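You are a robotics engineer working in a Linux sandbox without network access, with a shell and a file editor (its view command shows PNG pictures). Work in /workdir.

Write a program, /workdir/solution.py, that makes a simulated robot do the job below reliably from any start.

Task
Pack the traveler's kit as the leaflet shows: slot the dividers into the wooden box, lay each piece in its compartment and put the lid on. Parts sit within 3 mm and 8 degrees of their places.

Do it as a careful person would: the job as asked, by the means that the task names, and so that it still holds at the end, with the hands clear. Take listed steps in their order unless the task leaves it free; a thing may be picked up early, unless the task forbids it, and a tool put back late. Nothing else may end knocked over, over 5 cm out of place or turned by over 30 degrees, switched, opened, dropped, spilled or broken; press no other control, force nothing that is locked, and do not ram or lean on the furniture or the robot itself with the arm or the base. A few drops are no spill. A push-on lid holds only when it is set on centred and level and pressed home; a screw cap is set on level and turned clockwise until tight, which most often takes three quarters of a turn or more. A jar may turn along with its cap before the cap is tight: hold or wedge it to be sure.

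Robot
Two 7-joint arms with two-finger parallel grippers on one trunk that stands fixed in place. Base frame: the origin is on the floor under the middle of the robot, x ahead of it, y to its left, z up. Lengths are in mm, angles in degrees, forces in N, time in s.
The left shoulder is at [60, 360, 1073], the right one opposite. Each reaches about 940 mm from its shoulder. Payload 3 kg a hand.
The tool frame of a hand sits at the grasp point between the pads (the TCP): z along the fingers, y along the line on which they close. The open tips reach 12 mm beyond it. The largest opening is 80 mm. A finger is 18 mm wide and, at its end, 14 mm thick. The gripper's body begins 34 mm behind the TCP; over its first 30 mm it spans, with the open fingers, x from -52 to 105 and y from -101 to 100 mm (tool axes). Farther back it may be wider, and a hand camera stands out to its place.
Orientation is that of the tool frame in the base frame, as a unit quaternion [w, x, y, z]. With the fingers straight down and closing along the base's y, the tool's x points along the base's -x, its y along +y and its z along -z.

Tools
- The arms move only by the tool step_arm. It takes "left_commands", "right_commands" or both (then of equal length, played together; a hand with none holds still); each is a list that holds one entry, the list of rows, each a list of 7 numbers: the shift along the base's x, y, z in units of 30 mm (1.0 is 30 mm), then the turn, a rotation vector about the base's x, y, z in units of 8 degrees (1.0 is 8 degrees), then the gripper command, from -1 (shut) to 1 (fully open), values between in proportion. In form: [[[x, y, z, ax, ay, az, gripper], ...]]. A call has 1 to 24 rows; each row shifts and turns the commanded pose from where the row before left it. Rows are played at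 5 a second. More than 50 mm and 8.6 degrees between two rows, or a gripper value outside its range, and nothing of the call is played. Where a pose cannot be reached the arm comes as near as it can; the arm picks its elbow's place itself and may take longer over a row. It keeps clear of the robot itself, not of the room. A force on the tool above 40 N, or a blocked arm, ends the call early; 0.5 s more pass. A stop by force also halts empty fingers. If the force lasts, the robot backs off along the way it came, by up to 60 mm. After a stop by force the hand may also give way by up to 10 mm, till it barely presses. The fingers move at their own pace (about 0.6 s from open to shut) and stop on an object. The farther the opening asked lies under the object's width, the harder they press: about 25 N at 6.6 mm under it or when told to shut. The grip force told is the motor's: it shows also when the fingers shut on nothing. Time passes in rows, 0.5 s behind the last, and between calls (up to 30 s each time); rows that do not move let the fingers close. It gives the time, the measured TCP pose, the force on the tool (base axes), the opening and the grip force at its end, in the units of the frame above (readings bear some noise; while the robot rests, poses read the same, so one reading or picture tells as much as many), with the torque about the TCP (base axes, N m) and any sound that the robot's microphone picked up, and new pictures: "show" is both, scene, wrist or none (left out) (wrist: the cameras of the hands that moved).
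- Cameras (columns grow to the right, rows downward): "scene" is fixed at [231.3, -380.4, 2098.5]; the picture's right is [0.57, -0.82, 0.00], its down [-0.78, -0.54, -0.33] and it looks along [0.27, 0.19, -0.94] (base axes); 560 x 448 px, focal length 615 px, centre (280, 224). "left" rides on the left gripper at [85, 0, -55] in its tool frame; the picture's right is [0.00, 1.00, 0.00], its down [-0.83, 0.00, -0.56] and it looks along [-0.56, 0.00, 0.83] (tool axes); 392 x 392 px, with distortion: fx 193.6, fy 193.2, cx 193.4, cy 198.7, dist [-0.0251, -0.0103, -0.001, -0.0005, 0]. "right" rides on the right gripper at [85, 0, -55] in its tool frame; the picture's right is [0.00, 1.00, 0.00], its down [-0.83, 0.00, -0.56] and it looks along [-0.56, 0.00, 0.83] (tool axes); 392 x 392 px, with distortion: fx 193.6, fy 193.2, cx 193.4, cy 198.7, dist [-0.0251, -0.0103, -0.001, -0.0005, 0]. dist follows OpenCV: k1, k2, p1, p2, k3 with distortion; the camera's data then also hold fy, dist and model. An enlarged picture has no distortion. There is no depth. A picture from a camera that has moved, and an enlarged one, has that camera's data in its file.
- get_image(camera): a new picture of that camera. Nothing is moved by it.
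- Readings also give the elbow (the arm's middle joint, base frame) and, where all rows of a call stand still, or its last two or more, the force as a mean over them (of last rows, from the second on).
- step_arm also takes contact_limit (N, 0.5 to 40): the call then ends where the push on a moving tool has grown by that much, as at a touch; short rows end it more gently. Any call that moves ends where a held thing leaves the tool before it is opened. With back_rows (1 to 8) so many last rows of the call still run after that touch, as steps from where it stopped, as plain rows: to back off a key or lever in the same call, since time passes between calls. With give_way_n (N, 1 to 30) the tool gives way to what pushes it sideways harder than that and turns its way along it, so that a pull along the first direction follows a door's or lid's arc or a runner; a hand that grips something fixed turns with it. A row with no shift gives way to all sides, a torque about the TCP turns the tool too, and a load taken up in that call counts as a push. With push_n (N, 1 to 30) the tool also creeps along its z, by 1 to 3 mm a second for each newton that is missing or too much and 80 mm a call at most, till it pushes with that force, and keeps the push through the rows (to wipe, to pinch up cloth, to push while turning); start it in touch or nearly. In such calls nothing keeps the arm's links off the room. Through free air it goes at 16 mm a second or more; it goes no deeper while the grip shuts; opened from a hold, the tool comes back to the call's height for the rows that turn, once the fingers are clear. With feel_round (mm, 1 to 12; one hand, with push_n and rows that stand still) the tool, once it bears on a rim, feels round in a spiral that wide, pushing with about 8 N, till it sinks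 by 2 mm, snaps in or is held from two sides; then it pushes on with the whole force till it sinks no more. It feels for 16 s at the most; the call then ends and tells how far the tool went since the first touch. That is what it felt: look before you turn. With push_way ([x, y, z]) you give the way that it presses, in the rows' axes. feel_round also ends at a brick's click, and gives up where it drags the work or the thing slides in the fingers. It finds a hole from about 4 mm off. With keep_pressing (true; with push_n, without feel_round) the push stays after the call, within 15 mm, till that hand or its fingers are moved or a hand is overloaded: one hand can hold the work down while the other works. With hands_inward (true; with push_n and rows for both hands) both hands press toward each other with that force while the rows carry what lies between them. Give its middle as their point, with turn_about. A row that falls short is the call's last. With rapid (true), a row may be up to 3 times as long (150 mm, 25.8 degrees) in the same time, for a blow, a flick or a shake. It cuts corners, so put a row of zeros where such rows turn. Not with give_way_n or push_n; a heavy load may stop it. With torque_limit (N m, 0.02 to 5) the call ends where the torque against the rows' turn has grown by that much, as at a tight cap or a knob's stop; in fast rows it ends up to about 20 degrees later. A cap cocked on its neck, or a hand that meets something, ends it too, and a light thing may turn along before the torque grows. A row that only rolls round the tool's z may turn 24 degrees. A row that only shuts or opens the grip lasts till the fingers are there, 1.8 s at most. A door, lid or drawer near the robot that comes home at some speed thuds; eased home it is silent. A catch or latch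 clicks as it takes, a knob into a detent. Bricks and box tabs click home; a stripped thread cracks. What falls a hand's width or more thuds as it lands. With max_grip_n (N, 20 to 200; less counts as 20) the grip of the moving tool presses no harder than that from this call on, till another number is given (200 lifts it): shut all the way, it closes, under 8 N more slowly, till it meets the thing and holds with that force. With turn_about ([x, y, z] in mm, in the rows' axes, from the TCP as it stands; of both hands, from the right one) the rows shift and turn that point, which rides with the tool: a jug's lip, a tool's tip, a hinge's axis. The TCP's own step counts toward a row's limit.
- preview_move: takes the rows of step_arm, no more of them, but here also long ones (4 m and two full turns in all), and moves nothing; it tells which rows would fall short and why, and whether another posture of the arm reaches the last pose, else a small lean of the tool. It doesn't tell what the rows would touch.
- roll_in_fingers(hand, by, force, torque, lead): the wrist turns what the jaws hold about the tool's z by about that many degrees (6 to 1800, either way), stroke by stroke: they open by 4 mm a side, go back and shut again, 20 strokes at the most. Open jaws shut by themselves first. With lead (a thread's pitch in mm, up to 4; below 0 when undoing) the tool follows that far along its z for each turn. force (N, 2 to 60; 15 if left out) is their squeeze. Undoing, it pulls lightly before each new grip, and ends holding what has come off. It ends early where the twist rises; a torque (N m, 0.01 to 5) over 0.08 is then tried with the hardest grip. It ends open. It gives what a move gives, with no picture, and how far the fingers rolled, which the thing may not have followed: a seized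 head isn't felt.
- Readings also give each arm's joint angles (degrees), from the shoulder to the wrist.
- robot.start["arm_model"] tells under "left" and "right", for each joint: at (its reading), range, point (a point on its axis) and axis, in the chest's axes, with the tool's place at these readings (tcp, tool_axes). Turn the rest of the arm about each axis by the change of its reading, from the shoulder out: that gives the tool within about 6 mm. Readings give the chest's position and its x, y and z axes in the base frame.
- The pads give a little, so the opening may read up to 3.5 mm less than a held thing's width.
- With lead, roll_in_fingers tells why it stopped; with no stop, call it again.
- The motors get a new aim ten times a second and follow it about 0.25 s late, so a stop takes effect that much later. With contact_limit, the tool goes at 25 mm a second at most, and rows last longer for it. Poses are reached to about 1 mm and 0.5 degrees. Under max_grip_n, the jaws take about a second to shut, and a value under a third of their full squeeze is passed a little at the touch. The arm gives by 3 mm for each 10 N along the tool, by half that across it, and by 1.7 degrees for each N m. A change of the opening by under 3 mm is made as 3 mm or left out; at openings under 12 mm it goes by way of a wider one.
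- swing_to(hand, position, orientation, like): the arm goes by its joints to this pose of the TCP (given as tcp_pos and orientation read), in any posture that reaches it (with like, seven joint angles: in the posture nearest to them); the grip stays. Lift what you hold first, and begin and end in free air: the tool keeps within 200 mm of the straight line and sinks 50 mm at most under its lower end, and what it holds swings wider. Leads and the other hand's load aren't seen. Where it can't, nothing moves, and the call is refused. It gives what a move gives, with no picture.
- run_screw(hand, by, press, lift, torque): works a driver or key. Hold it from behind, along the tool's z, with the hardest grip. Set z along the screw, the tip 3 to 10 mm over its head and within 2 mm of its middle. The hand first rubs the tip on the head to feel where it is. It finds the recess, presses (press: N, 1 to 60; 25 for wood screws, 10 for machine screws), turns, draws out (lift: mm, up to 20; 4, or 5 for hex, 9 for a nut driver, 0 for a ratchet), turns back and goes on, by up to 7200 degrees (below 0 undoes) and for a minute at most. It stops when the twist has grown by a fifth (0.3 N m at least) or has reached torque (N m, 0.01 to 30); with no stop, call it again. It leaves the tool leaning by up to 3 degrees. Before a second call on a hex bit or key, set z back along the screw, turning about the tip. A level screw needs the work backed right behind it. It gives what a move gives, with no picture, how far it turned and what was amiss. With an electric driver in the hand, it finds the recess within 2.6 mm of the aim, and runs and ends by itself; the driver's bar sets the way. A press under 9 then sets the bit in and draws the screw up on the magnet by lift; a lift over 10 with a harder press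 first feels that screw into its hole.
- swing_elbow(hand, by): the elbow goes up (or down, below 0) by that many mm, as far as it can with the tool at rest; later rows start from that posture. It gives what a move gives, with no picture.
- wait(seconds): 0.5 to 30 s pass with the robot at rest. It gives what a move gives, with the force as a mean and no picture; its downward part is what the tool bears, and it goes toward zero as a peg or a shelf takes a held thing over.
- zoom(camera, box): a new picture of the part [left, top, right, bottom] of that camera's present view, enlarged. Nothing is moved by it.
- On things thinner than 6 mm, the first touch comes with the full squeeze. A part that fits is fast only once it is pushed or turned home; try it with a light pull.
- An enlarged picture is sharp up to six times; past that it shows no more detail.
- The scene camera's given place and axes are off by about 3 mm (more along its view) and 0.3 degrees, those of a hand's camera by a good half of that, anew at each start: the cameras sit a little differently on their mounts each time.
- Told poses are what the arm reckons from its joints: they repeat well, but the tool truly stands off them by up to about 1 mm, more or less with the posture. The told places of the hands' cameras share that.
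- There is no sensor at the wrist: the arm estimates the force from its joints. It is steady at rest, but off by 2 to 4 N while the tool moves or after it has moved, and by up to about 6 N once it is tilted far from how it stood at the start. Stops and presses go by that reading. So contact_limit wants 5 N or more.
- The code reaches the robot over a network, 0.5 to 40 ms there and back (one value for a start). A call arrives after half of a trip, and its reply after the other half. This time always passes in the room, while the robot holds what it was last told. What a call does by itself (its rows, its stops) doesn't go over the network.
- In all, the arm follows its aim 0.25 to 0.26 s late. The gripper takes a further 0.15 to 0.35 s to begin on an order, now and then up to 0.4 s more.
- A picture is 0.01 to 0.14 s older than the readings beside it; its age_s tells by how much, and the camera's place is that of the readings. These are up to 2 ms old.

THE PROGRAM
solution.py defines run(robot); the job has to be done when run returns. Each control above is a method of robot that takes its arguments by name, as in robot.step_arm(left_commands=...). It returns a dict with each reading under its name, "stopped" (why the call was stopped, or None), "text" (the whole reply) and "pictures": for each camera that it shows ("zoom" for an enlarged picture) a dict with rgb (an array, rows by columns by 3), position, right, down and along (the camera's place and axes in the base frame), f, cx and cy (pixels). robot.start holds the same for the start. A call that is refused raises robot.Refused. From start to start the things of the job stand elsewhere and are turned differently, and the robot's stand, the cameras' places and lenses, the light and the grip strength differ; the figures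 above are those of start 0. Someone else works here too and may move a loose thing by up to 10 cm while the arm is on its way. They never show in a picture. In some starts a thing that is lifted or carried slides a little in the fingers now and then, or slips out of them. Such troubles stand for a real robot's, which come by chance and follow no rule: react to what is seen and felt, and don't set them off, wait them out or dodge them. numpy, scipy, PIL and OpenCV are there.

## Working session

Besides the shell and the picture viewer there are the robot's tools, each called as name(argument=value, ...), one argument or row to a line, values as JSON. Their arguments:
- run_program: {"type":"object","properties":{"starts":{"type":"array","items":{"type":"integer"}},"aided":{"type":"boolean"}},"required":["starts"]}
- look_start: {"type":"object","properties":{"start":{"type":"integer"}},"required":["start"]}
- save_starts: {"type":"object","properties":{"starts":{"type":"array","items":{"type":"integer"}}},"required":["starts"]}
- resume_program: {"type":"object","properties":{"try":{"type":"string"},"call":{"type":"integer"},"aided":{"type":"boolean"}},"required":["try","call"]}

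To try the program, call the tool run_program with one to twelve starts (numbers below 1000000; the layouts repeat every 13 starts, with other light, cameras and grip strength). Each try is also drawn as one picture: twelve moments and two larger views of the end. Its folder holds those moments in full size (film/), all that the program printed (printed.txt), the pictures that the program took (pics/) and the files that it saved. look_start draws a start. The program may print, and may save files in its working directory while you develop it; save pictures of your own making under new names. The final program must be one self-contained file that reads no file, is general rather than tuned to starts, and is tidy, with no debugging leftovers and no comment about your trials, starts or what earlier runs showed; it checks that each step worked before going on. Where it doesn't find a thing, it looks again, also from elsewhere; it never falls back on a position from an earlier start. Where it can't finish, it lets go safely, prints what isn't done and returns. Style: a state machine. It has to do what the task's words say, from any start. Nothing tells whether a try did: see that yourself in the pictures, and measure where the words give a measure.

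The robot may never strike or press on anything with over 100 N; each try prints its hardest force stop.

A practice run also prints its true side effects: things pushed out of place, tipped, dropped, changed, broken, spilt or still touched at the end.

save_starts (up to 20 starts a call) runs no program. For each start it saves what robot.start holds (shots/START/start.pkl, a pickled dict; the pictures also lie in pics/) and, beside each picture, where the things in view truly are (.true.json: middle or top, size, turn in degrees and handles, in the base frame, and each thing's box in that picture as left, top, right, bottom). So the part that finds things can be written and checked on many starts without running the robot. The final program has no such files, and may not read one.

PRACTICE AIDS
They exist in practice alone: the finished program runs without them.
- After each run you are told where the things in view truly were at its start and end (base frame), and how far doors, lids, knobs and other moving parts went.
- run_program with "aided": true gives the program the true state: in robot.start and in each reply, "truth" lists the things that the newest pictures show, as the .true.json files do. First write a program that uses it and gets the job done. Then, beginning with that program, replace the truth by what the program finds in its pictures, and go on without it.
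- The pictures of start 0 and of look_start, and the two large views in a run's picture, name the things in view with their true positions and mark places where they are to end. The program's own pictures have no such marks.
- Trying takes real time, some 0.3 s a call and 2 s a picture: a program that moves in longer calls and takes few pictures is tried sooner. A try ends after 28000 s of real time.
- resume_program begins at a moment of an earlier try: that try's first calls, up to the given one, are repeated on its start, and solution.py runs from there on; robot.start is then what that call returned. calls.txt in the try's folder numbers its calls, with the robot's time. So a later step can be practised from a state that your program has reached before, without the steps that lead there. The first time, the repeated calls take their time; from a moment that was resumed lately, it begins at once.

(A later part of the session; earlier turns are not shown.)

View /workdir/view/a.png

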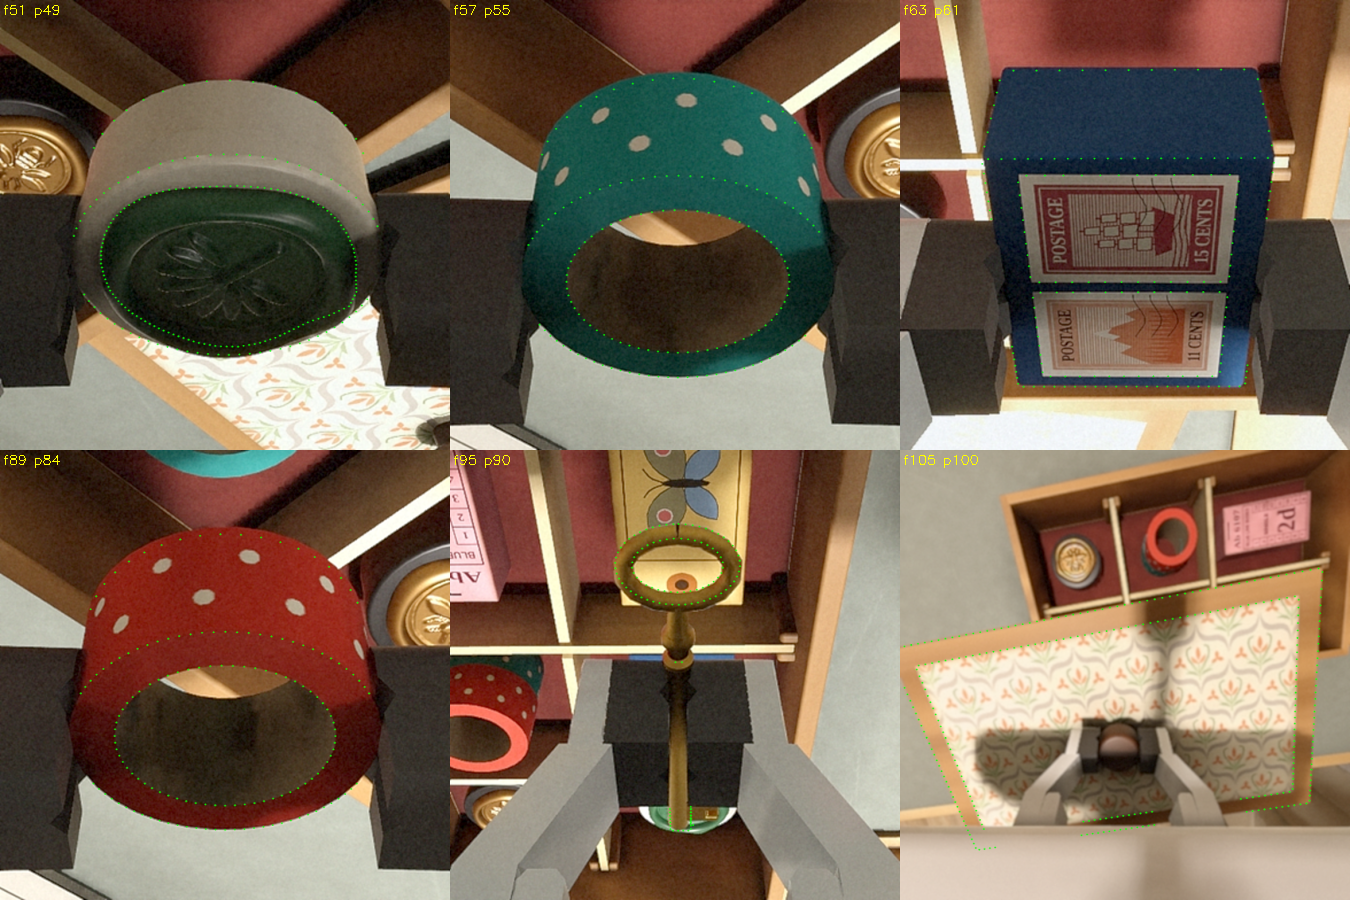

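```bash
cd /workdir && wc -l dev/p*.py && cat dev/p0.py dev/p1.py
```

```text
   89 dev/p0.py
  155 dev/p1.py
  321 dev/p2.py
  351 dev/p3.py
  144 dev/p4.py
  424 dev/p5.py
 1484 total
"""Packs the traveler's kit: dividers into the box, each piece into its compartment, lid on.

Lengths are in mm and angles in degrees. A pose is a 4 x 4 matrix in the base frame; a thing's
own frame lies in the middle of its underside, with x along its length.
"""
import copy
import itertools
from dataclasses import dataclass

import cv2
import numpy as np
from scipy.spatial.transform import Rotation

TABLE = 740.0
UP = np.array([0.0, 0.0, 1.0])


# --------------------------------------------------------------------------------- geometry

def frame(position=(0, 0, 0), yaw=0.0, pitch=0.0, roll=0.0):
    pose = np.eye(4)
    pose[:3, :3] = Rotation.from_euler("ZYX", [yaw, pitch, roll], degrees=True).as_matrix()
    pose[:3, 3] = position
    return pose


def shifted(pose, by):
    """The pose moved along the base's axes."""
    pose = pose.copy()
    pose[:3, 3] += by
    return pose


def apply(pose, points):
    return np.asarray(points, float) @ pose[:3, :3].T + pose[:3, 3]


def inverse(pose):
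    return np.linalg.inv(pose)


def yaw_of(pose):
    return float(np.degrees(np.arctan2(pose[1, 0], pose[0, 0])))


def lean_of(pose):
    return float(np.degrees(np.arccos(np.clip(abs(pose[2, 2]), 0, 1))))


def wrap(angle, period=360.0):
    return (angle + period / 2) % period - period / 2


def heading(angle):
    angle = np.radians(angle)
    return np.stack([np.cos(angle), np.sin(angle), 0 * angle], -1)


def rotation_vector(matrix):
    return Rotation.from_matrix(matrix).as_rotvec(degrees=True)


def rotation_matrix(vector):
    return Rotation.from_rotvec(vector, degrees=True).as_matrix()


def unit(vectors):
    return vectors / np.maximum(np.linalg.norm(vectors, axis=-1, keepdims=True), 1e-9)


def grid(*axes):
    return np.stack(np.meshgrid(*axes, indexing="ij"), -1).reshape(-1, len(axes)).astype(float)


def span(low, high, step):
    return np.linspace(low, high, int(np.ceil(abs(high - low) / step)) + 1)


def oblong(length, width, x=0.0, y=0.0):
    return np.array([[-1, -1], [1, -1], [1, 1], [-1, 1]]) * [length / 2, width / 2] + [x, y]


def disc(diameter, x=0.0, y=0.0):
    return heading(np.arange(0, 360, 7.5))[:, :2] * diameter / 2 + [x, y]


def at_height(outline, z):
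    return np.column_stack([outline, np.full(len(outline), float(z))])


# ------------------------------------------------------------------------------- the things

def rim(outline, z, step, side=1, face=1):
    """Edge points round an outline, as rows of point, tangent and the normals of the two faces there.

    side is 1 for an outer wall and -1 for an inner one; face is 1 for a top edge and -1 for a foot.
    """
    legs = np.roll(outline, -1, axis=0) - outline
    ends = np.concatenate([[0], np.cumsum(np.linalg.norm(legs, axis=1))])
    if len(outline) == 4:
        way = np.concatenate([np.linspace(a, b, 2 * max(int((b - a) / step), 4) + 1)[1::2]
                              for a, b in zip(ends, ends[1:])])
    else:
        way = np.arange(step / 2, ends[-1], step)
    leg = np.searchsorted(ends, way) - 1
    tangents = unit(legs[leg])
    points = outline[leg] + tangents * (way - ends[leg])[:, None]
    return np.hstack([at_height(points, z), at_height(tangents, 0),
                      at_height(side * tangents[:, ::-1] * [1, -1], 0), at_height(0 * points, face)])


def prism(outline, height, step):
    """The edges of a body that stands on this outline."""
    edges = [rim(outline, height, step), rim(outline, 0, 2 * step, face=-1)]
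    if len(outline) == 4:
        edges += [[[x, y, z, *UP, np.sign(x), 0, 0, 0, np.sign(y), 0]]
                  for x, y in outline for z in np.linspace(2, height - 2, 6)]
    return np.vstack(edges)


def block(length, width, top, x=0.0, y=0.0, bottom=0.0):
    return x, y, length, width, bottom, top


@dataclass
class Kind:
    """What a thing looks like.

    patches: (outline, colour, weight) in the plane at the height face; each is painted over those before.
    turn: the turn after which the patches repeat, 0 for a round thing.
    marks: lines of points across a detail that tells one end from the other.
    """
    size: tuple
    edges: np.ndarray
    face: float
    patches: list
    turn: float = 180.0
    round: bool = False
    blocks: list = None
    marks: list = ()

    def __post_init__(self):
        self.blocks = self.blocks or [block(*self.size)]

    def outline(self, margin=0.0):
        length, width = self.size[0] + 2 * margin, self.size[1] + 2 * margin
        return disc(length) if self.round else oblong(length, width)


def flat_piece(size, colour, edges=(), patches=(), marks=()):
    outline = oblong(*size[:2])
    return Kind(size, np.vstack([prism(outline, size[2], 1.5), *edges]), size[2],
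                [(oblong(size[0] + 18, size[1] + 18), colour, -1), (outline, colour, 1), *patches], marks=marks)


def tape(colour):
    edges = np.vstack([prism(disc(35.2), 15, 1.2), rim(disc(25), 15, 1.2, side=-1)])
    patches = [(disc(52), colour, -1), (disc(35), colour, 1.2), (disc(22), colour, -0.4)]
    return Kind((35, 35, 15), edges, 15, patches, turn=0, round=True)


def tin(colour):
    radii = np.array([170, 169, 166, 163, 161, 159, 159, 158, 157, 156, 157, 159, 164, 168, 169, 166, 161, 156,
                      156, 167, 179, 175, 166, 164, 163, 163, 164, 165, 164, 162, 158, 156, 155, 158, 164, 168])
    seal = heading(np.arange(0, 360, 10))[:, :2] * radii[:, None] / 10
    edges = np.vstack([prism(disc(40), 13, 1.5), rim(seal, 13.7, 0.8)])
    return Kind((40, 40, 16), edges, 14, [(disc(50), colour, -1.3), (disc(32), colour, 1)], turn=0, round=True)


def divider(length, notches=()):
    patches = [(oblong(length + 14, 20), "wood", -1), (oblong(length, 5), "wood", 1)]
    return Kind((length, 3, 22), prism(oblong(length, 3), 22, 2.5), 22, patches,
                marks=[grid(span(x - 5, x + 5, 0.4), [0], [22]) for x in notches])


def key():
    bow = disc(1) * [15, 18.5] + [30.5, 0]
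    hole = disc(1) * [10, 13.5] + [30.5, 0]
    edges = np.vstack([rim(oblong(50, 4.3, -14.5), 2.5, 1.2), rim(bow, 2.5, 1), rim(hole, 2.5, 1, side=-1),
                       rim(oblong(7, 6, -33, -5.1), 3, 1)])
    patches = [(oblong(92, 30), "wood", -1), (oblong(78, 5), "wood", 1), (bow, "wood", 1), (hole, "wood", -1)]
    return Kind((78, 20, 5), edges, 2.5, patches, turn=360,
                blocks=[block(78, 5, 5), block(16, 19, 4, 30.5), block(8, 7, 4, -33, -5)])


FLOOR, RIB_TOP, RIM, LIP = 5.0, 26.0, 40.0, 6.0
CROSS_SLOTS = (-45.0, 24.0)
WALLS = [block(237, 6, RIM, 0, 70.5), block(237, 6, RIM, 0, -70.5),
         block(6, 147, RIM, 115.5), block(6, 147, RIM, -115.5)]
RIBS = [block(12, 5, RIB_TOP, x, y) for x in CROSS_SLOTS for y in (-65, 65)]
RIBS += [block(5, 12, RIB_TOP, x) for x in (-110, 110)]
KNOB, KNOB_TOP = 22.0, 32.0

KINDS = {
    "box": Kind((237, 147, RIM),
                np.vstack([rim(oblong(237, 147), RIM, 4), rim(oblong(225, 135), RIM, 4, side=-1),
                           rim(oblong(225, 135), FLOOR, 7, side=-1, face=-1)]),
                20, [(oblong(275, 185), "red", -1), (oblong(222, 132), "red", 1.4)],
                blocks=[*WALLS, *RIBS, block(237, 147, FLOOR)],
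                marks=[grid(span(x - 8, x + 8, 0.5), [y], [RIB_TOP]) for x in CROSS_SLOTS for y in (-64.5, 64.5)]),
    "lid": Kind((237, 147, 11), np.vstack([rim(oblong(237, 147), 11, 4), rim(oblong(214, 124), 11, 4)]),
                11, [(oblong(262, 172), "wood", -0.5), (oblong(237, 147), "wood", 1), (oblong(214, 124), "wood", -0.5),
                     (oblong(214, 124), "white", 0.5)],
                blocks=[block(237, 147, 11), block(KNOB, KNOB, KNOB_TOP)]),
    "divider rest": Kind((110, 100, 12),
                         np.vstack([rim(oblong(110, 100), 4, 3), rim(oblong(12, 100, -40), 12, 3),
                                    rim(oblong(12, 100, 40), 12, 3)]),
                         8, [(oblong(140, 130), "wood", -1), (oblong(110, 100), "wood", 1.2)],
                         blocks=[block(110, 100, 4), block(12, 100, 12, -40), block(12, 100, 12, 40)]),
    "key rest": Kind((70, 32, 11),
                     np.vstack([rim(oblong(70, 32), 3, 2), rim(oblong(8, 31, -27), 11, 2), rim(oblong(8, 31, 27), 11, 2)]),
                     7, [(oblong(92, 52), "wood", -1), (oblong(70, 32), "wood", 1)],
                     blocks=[block(70, 32, 3), block(8, 32, 11, -27), block(8, 32, 11, 27)]),
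    "long divider": divider(224, CROSS_SLOTS),
    "first short divider": divider(134),
    "second short divider": divider(134),
    "bee tin": tin("wood"),
    "tree tin": tin("green"),
    "teal tape": tape("teal"),
    "stamp box": flat_piece((46, 33, 16), "blue", [rim(oblong(19.3, 25.4, x), 16, 2) for x in (-10.7, 10.7)],
                            [(oblong(39, 24), "blue", -0.3)]),
    "pink tickets": flat_piece((64, 32, 16), "pink", marks=[grid([x], span(-8, 8, 0.4), [16]) for x in (-24, -23)]),
    "manila tags": flat_piece((70, 35, 15), "yellow", marks=[grid([-27], span(-7, 7, 0.4), [15])]),
    "red tape": tape("red"),
    "key": key(),
}

PLACES = {  # in the box's frame, in the leaflet's order
    "long divider": frame((0, 0, FLOOR)),
    "first short divider": frame((CROSS_SLOTS[0], 0, FLOOR), 90),
    "second short divider": frame((CROSS_SLOTS[1], 0, FLOOR), 90),
    "bee tin": frame((-79.5, 34.5, FLOOR)),
    "tree tin": frame((-79.5, -34.5, FLOOR)),
    "teal tape": frame((-10.5, 34.5, FLOOR)),
    "stamp box": frame((-10.5, -34.5, FLOOR)),
    "pink tickets": frame((69, 34.5, FLOOR)),
    "manila tags": frame((69, -34.5, FLOOR)),
    "red tape": frame((-10.5, 34.5, FLOOR + 15)),
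    "key": frame((69.5, -34.5, FLOOR + 15)),
    "lid": frame((0, 0, RIM - LIP)),
}
DIVIDERS = list(PLACES)[:3]
PIECES = list(PLACES)[3:-1]
```

```bash
cd /workdir && cat dev/p2.py
```

```text
# ----------------------------------------------------------------------------------- seeing

CAMERA_PLACE = np.array([85.0, 0.0, -55.0])
GREY = np.array([-0.02, -0.11])
GAMMA = 1.5
HUES = {  # hue, its tolerance, least and greatest saturation, in log colour ratios
    "red": (-5, 13, 0.7, 9), "pink": (15, 17, 0.27, 0.72), "wood": (-50, 26, 0.17, 9),
    "yellow": (-67, 11, 0.3, 9), "green": (-145, 18, 0.22, 9), "teal": (180, 17, 0.3, 9),
    "blue": (130, 24, 0.2, 9),
}


def soft_step(value, width):
    return np.clip(0.5 + value / (2 * width), 0, 1)


def finger_blocks(opening):
    """The fingers as blocks (x, y, length, width, bottom, top) in the tool frame."""
    layers = ((-0.3, 15.5, -5, 13), (1, 25, -18, -5), (7, 35, -36, -18))
    return [(0, side * (opening + inner + outer) / 2, 21, outer - inner, low, high)
            for side in (-1, 1) for inner, outer, low, high in layers]


def blocked(eye, points, pose, blocks):
    """Which of the points the blocks at this pose hide from the eye."""
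    back = inverse(pose)
    eye, rays = apply(back, eye), apply(back, points) - apply(back, eye)
    rays = np.where(np.abs(rays) < 1e-6, 1e-6, rays)
    hidden = np.zeros(len(points), bool)
    for x, y, length, width, bottom, top in blocks:
        first = (np.array([x - length / 2, y - width / 2, bottom]) - eye) / rays
        second = (np.array([x + length / 2, y + width / 2, top]) - eye) / rays
        enter, leave = np.minimum(first, second).max(1), np.maximum(first, second).min(1)
        hidden |= (enter + 0.003 < leave) & (enter < 0.993) & (leave > 0)
    return hidden


class View:
    """An enlarged picture of a hand camera, with the state of that hand."""

    def __init__(self, picture, tool, opening, mount):
        self.tool, self.opening, self.mount = tool, opening, mount
        self.screens = [(tool, finger_blocks(opening))]
        self.told = np.eye(4)
        self.told[:3] = np.array([picture[k] for k in ("right", "down", "along", "position")]).T
        self.focal, self.centre = picture["f"], np.array([picture["cx"], picture["cy"]])
        light = np.log(cv2.GaussianBlur(picture["rgb"].astype(np.float32), (0, 0), 0.7) + 12)
        self.tones = np.dstack([light.mean(2), light[..., 0] - light[..., 1], light[..., 2] - light[..., 1]])
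        self.size = np.array(self.tones.shape[1::-1])
        plain = self.tones[np.linalg.norm(self.tones[..., 1:] - GREY, axis=-1) < 0.16]
        self.grey = np.median(plain, axis=0) if len(plain) > 5000 else np.float32([4.8, *GREY])

    def camera(self, mount=None):
        """The camera's pose, corrected by how it truly sits on its mount."""
        seat = self.tool @ frame(CAMERA_PLACE)
        return seat @ (self.mount if mount is None else mount) @ inverse(seat) @ self.told

    def project(self, points, mount=None):
        local = apply(inverse(self.camera(mount)), points)
        return self.focal * local[:, :2] / np.maximum(local[:, 2:], 1e-3) + self.centre

    def shows(self, points, screens=()):
        """Which points lie in the picture, clear of the fingers and of the (pose, blocks) screens."""
        pixels = self.project(points)
        seen = ((pixels > 3) & (pixels < self.size - 4)).all(1)
        for pose, blocks in [*self.screens, *screens]:
            seen[seen] = ~blocked(self.camera()[:3, 3], points[seen], pose, blocks)
        return seen

    def sample(self, pixels, image=None):
        image = self.tones if image is None else image
        count = pixels.size // 2
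        rows = np.resize(np.clip(pixels, -9, 9999).astype(np.float32), (count // 1000 + 1, 1000, 2))
        values = cv2.remap(image, rows, None, cv2.INTER_LINEAR, borderMode=cv2.BORDER_REPLICATE)
        return values.reshape(-1, *image.shape[2:])[:count].reshape(pixels.shape[:-1] + image.shape[2:])

    def colour(self, name):
        """For each pixel, how much it is of that colour, from 0 to 1."""
        chroma = self.tones[..., 1:] - self.grey[1:]
        saturation = np.linalg.norm(chroma, axis=-1)
        if name in HUES:
            hue, tolerance, least, most = HUES[name]
            off = np.abs(wrap(np.degrees(np.arctan2(chroma[..., 1], chroma[..., 0])) - hue))
            return soft_step(tolerance - off, 5) * soft_step(np.minimum(saturation - least, most - saturation), 0.06)
        return soft_step(0.2 - saturation, 0.05) * soft_step(self.tones[..., 0] - self.grey[0] - 0.25, 0.1)


def edge_profiles(view, pixels, normals, reach):
    """How sharply the picture changes along each normal, and its brightness, at every half pixel within reach."""
    steps = np.arange(-reach - 1, reach + 1.1, 0.5)
    across = pixels[:, None] + steps[:, None] * normals[:, None]
    along = normals[:, None, ::-1] * [1, -1]
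    tones = sum(view.sample(across + side * along) for side in (-1.5, 0, 1.5)) / 3
    change = np.linalg.norm((tones[:, 4:] - tones[:, :-4]) * [1.0, 1.3, 1.3], axis=-1).astype(np.float32)
    return np.stack([np.maximum(change - 0.8 * cv2.blur(change, (21, 1)), 0), tones[:, 2:-2, 0], change], -1)


def facing(edges, eye):
    sight = unit(eye - edges[:, :3])
    return np.maximum((edges[:, 6:9] * sight).sum(1), (edges[:, 9:] * sight).sum(1)) > 0.06


def edge_evidence(views, edges, place, values, screens, radius):
    """Edge profiles at the model's visible edge points, and how each value shifts these points."""
    profiles, slopes = [], []
    for view in views:
        pose, mount = place(view, values)
        points = apply(pose, edges[:, :3])
        keep = facing(edges, apply(inverse(pose), view.camera()[:3, 3])) & view.shows(points, screens(pose))
        if not keep.any():
            continue
        pixels = view.project(points[keep], mount)
        tangents = view.project(apply(pose, edges[keep, :3] + 0.1 * edges[keep, 3:6]), mount) - pixels
        normals = unit(tangents)[:, ::-1] * [1, -1]
        columns = []
        for nudge in np.eye(len(values)) * 0.01:
            pose, mount = place(view, values + nudge)
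            columns.append(((view.project(apply(pose, edges[keep, :3]), mount) - pixels) * normals).sum(1) / 0.01)
        slopes.append(np.column_stack(columns))
        profiles.append(edge_profiles(view, pixels, normals, radius))
    if not slopes:
        return np.zeros(0), np.zeros(0)
    return np.vstack(profiles), np.vstack(slopes)


def best_shift(profiles, slopes, ranges):
    """The change of the values, within their ranges, that lays most model points on edges."""
    random = np.random.default_rng(0)
    strength = profiles / (profiles + 0.06)
    count, middle = len(profiles), profiles.shape[1] // 2
    scale = np.minimum(np.sqrt((slopes ** 2).mean(0)) * ranges, middle / 2)
    trials = random.uniform(-1, 1, (2500, len(ranges)))
    trials[0] = 0
    for blur in np.geomspace(max(scale.max() / 10, 1.0), 0.6, 5):
        smooth = cv2.GaussianBlur(strength, (0, 1), 2 * blur)
        index = np.rint(2 * (trials * ranges) @ slopes.T).astype(int) + middle
        scores = smooth[np.arange(count), np.clip(index, 0, 2 * middle)].mean(1)
        best = trials[np.argsort(-scores)[:60]]
        spread = random.normal(size=(1200, len(ranges))) * np.minimum(blur / np.maximum(scale, 1e-6), 0.4)
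        trials = np.clip(np.vstack([best, np.tile(best, (20, 1)) + spread]), -1, 1)
    return best[0] * ranges


def align(views, edges, place, ranges, screens=lambda pose: ()):
    """Finds the values for which place(view, values) -> (pose, mount) lays the edges on the pictures.

    Returns them with the share of the visible edge points that the pictures bear out.
    """
    ranges = np.asarray(ranges, float)
    values = np.zeros(len(ranges))
    for radius, share in ((60, 1.0), (24, 0.25)):
        profiles, slopes = edge_evidence(views, edges, place, values, screens, radius)
        if len(slopes) < 20:
            return values, 0.0
        values += best_shift(profiles[..., 0], slopes, share * ranges)
    for radius in (3, 2, 2):
        profiles, slopes = edge_evidence(views, edges, place, values, screens, radius)
        if len(slopes) < 20:
            return values, 0.0
        sharpness, light, change = profiles.transpose(2, 0, 1)
        strength = sharpness.max(1) / (sharpness.max(1) + 0.06)
        change = change * np.exp(GAMMA * (light - light[:, :1]))  # in log tones an edge shifts to its dark side
        peaks = np.maximum(change - 0.7 * change.max(1, keepdims=True), 0) + 1e-9
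        offsets = peaks @ np.linspace(-radius, radius, peaks.shape[1]) / peaks.sum(1)
        change = np.zeros(len(values))
        for _ in range(4):
            weights = strength ** 2 / (1 + ((offsets - slopes @ change) / 0.6) ** 2)
            stiffness = 4 / ranges ** 2
            change = np.linalg.solve(slopes.T @ (slopes * weights[:, None]) + np.diag(stiffness),
                                     slopes.T @ (weights * offsets) - stiffness * values)
        values += change
    borne = (np.abs(offsets - slopes @ change) < 1.0) & (strength > 0.33)
    stakes = slopes[:, :2] ** 2
    return values, float(min(borne.mean(), 1.5 * (borne @ stakes / stakes.sum(0)).min()))


CELL = 2.0
CORNER = np.array([480.0, -720.0])
SHAPE = (280, 560)


def cell_points(z):
    return at_height(grid(np.arange(SHAPE[0]), np.arange(SHAPE[1])) * CELL + CORNER, z)


def paint(raster, outline, value, corner=CORNER, cell=CELL):
    corners = np.rint((outline[:, :2] - corner)[:, ::-1] / cell * 16).astype(np.int32)
    return cv2.fillPoly(raster, [corners], float(value), shift=4)


def footprint(name, pose, margin=0.0):
    return apply(pose, at_height(KINDS[name].outline(margin), 0))[:, :2]


def colour_map(views, colour, z):
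    """How much of that colour the pictures show in each cell of the level plane at z."""
    points = cell_points(z)
    total, count = np.zeros((2, len(points)), np.float32)
    for view in views:
        seen = view.shows(points)
        total[seen] += view.sample(view.project(points[seen]), view.colour(colour))
        count += seen
    return (total / np.maximum(count, 1)).reshape(SHAPE)


def search(views, kind, allowed, base=TABLE):
    """The level pose, with its middle in an allowed cell, at which the patches match best, and the match."""
    maps = {colour: colour_map(views, colour, base + kind.face) for colour in {p[1] for p in kind.patches}}
    half = int(max(np.linalg.norm(p[0], axis=1).max() for p in kind.patches) / CELL) + 2
    best = (-np.inf, None)
    for yaw in np.arange(0, kind.turn, 3 if kind.size[0] > 100 else 7.5) if kind.turn else [0.0]:
        match = 0
        for colour, plane in maps.items():
            weights = np.zeros((2 * half + 1,) * 2, np.float32)
            for outline, _, weight in [p for p in kind.patches if p[1] == colour]:
                paint(weights, apply(frame(yaw=yaw), at_height(outline, 0)), weight, -half * CELL)
            for weight in set(np.unique(weights)) - {0}:
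                weights[weights == weight] /= (weights == weight).sum()
            match = match + cv2.filter2D(plane, -1, weights, borderType=cv2.BORDER_CONSTANT)
        match = np.where(allowed, match, -9)
        cell = np.unravel_index(match.argmax(), SHAPE)
        if match[cell] > best[0]:
            best = float(match[cell]), frame((*(CORNER + CELL * np.array(cell)), base), yaw)
    return best[1], best[0]


def border(plane, starts, towards, sideways):
    """The line through one of the starts past which the plane's value rises most, as a pose and the rise.

    The pose's x points across the line, in about the direction towards.
    """
    best = (-np.inf, None)
    for yaw in towards + np.arange(-12, 12.1, 1.0):
        offsets = apply(frame(yaw=yaw), grid([-10, -6, -2, 2, 6, 10], sideways, [0]))[:, :2]
        cells = np.rint((starts[:, None] + offsets - CORNER) / CELL).astype(int).clip(0, np.array(SHAPE) - 1)
        values = plane[cells[..., 0], cells[..., 1]].reshape(len(starts), 2, -1).mean(2)
        rise = values[:, 1] - values[:, 0]
        if rise.max() > best[0]:
            best = float(rise.max()), frame((*starts[rise.argmax()], TABLE), yaw)
    return best[1], best[0]


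def box_model(fittings):
    """The edges and blocks of the box with these dividers in it."""
    edges, blocks = [KINDS["box"].edges], list(WALLS)
    for name in fittings:
        place, length = PLACES[name], KINDS[name].size[0]
        top = rim(oblong(length, 3), 22, 4).reshape(-1, 4, 3) @ place[:3, :3].T
        edges.append(top.reshape(-1, 12) + np.pad(place[:3, 3], (0, 9)))
        blocks.append(block(*np.abs(place[:2, :2] @ (length, 3)), FLOOR + 22, *place[:2, 3]))
    return np.vstack(edges), blocks


def fit(views, name, pose, shift=4.0, turn=4.0, rise=0.0, lean=0.0, screens=(), fittings=()):
    """The pose near the given one that fits the pictures best, and how well it does.

    shift and lean may be pairs: along and across the thing, and lengthwise and sideways.
    """
    edges, own = box_model(fittings) if name == "box" else (KINDS[name].edges, [])
    ranges = np.array([*np.broadcast_to(shift, 2), rise, turn, *np.broadcast_to(lean, 2)], float)
    middle = frame((0, 0, KINDS[name].face))

    def place(_, values):
        change = np.zeros(6)
        change[ranges > 0] = values
        return pose @ middle @ frame(change[:3], *change[3:]) @ inverse(middle), None

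    values, quality = align(views, edges, place, ranges[ranges > 0], lambda at: [(at, own), *screens])
    return place(None, values)[0], quality


def fit_held(views, name, tool, held, slide=6.0, pivot=6.0, screens=()):
    """Like fit for a thing in the jaws, where it can only slide and pivot between the pads. Poses are the tool's."""
    def place(_, values):
        return tool @ frame((values[0], values[3], values[1]), 0, values[2]) @ held, None

    values, quality = align(views, KINDS[name].edges, place, [slide, slide, pivot, 1.2], lambda at: screens)
    return inverse(tool) @ place(None, values)[0], quality


def end_sign(views, name, pose):
    """Above 0 if the pictures show the thing lying this way round, below 0 if the other way."""
    def evidence(at):
        if name == "stamp box":  # the stamp at +x is the bluer one
            lines = [grid(span(5, 16, 1), span(-9, 9, 1), [16])]
            measure = lambda tones: tones[:, 2].mean() + 0.5 * tones[:, 1].mean()
        else:
            lines = KINDS[name].marks
            measure = lambda tones: np.abs(tones[4:] - 2 * tones[2:-2] + tones[:-4]).mean()
        screens = [(at, WALLS)] if name == "box" else []
        values = [measure(view.sample(view.project(apply(at, line)))) for view in views for line in lines
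                  if view.shows(apply(at, line), screens).all()]
        return np.mean(values) if values else np.nan
    return float(np.nan_to_num(evidence(pose) - evidence(pose @ frame(yaw=180))))


def identify(views, name, pose, shift, screens=()):
    """Like fit, but also finds which way round the thing lies."""
    if "tin" in name:
        pose, _ = fit(views, name, pose, shift, 0, screens=screens)
        tries = [fit(views, name, pose @ frame(yaw=yaw), 1.5, 12, screens=screens) for yaw in range(0, 360, 18)]
        return max(tries, key=lambda found: found[1])
    if name == "key":
        tries = [fit(views, name, pose @ frame(yaw=yaw), shift, 8, 1.5, screens=screens) for yaw in (0, 180)]
        return max(tries, key=lambda found: found[1])
    pose, quality = fit(views, name, pose, shift, 6 if KINDS[name].turn else 0, screens=screens)
    if (KINDS[name].marks or name == "stamp box") and end_sign(views, name, pose) < 0:
        pose = pose @ frame(yaw=180)
    return pose, quality


def calibrate(views, name, pose):
    """From pictures of one thing with the hand turned differently: its pose and how the camera truly sits."""
    def place(_, values):
        return pose @ frame((*values[:2], 0), values[2]), frame(values[3:6], *values[6:])

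    own = WALLS if name == "box" else []
    values, quality = align(views, KINDS[name].edges, place, [5, 5, 2, 7, 7, 7, 0.5, 0.5, 0.5], lambda at: [(at, own)])
    return *place(None, values), quality
```

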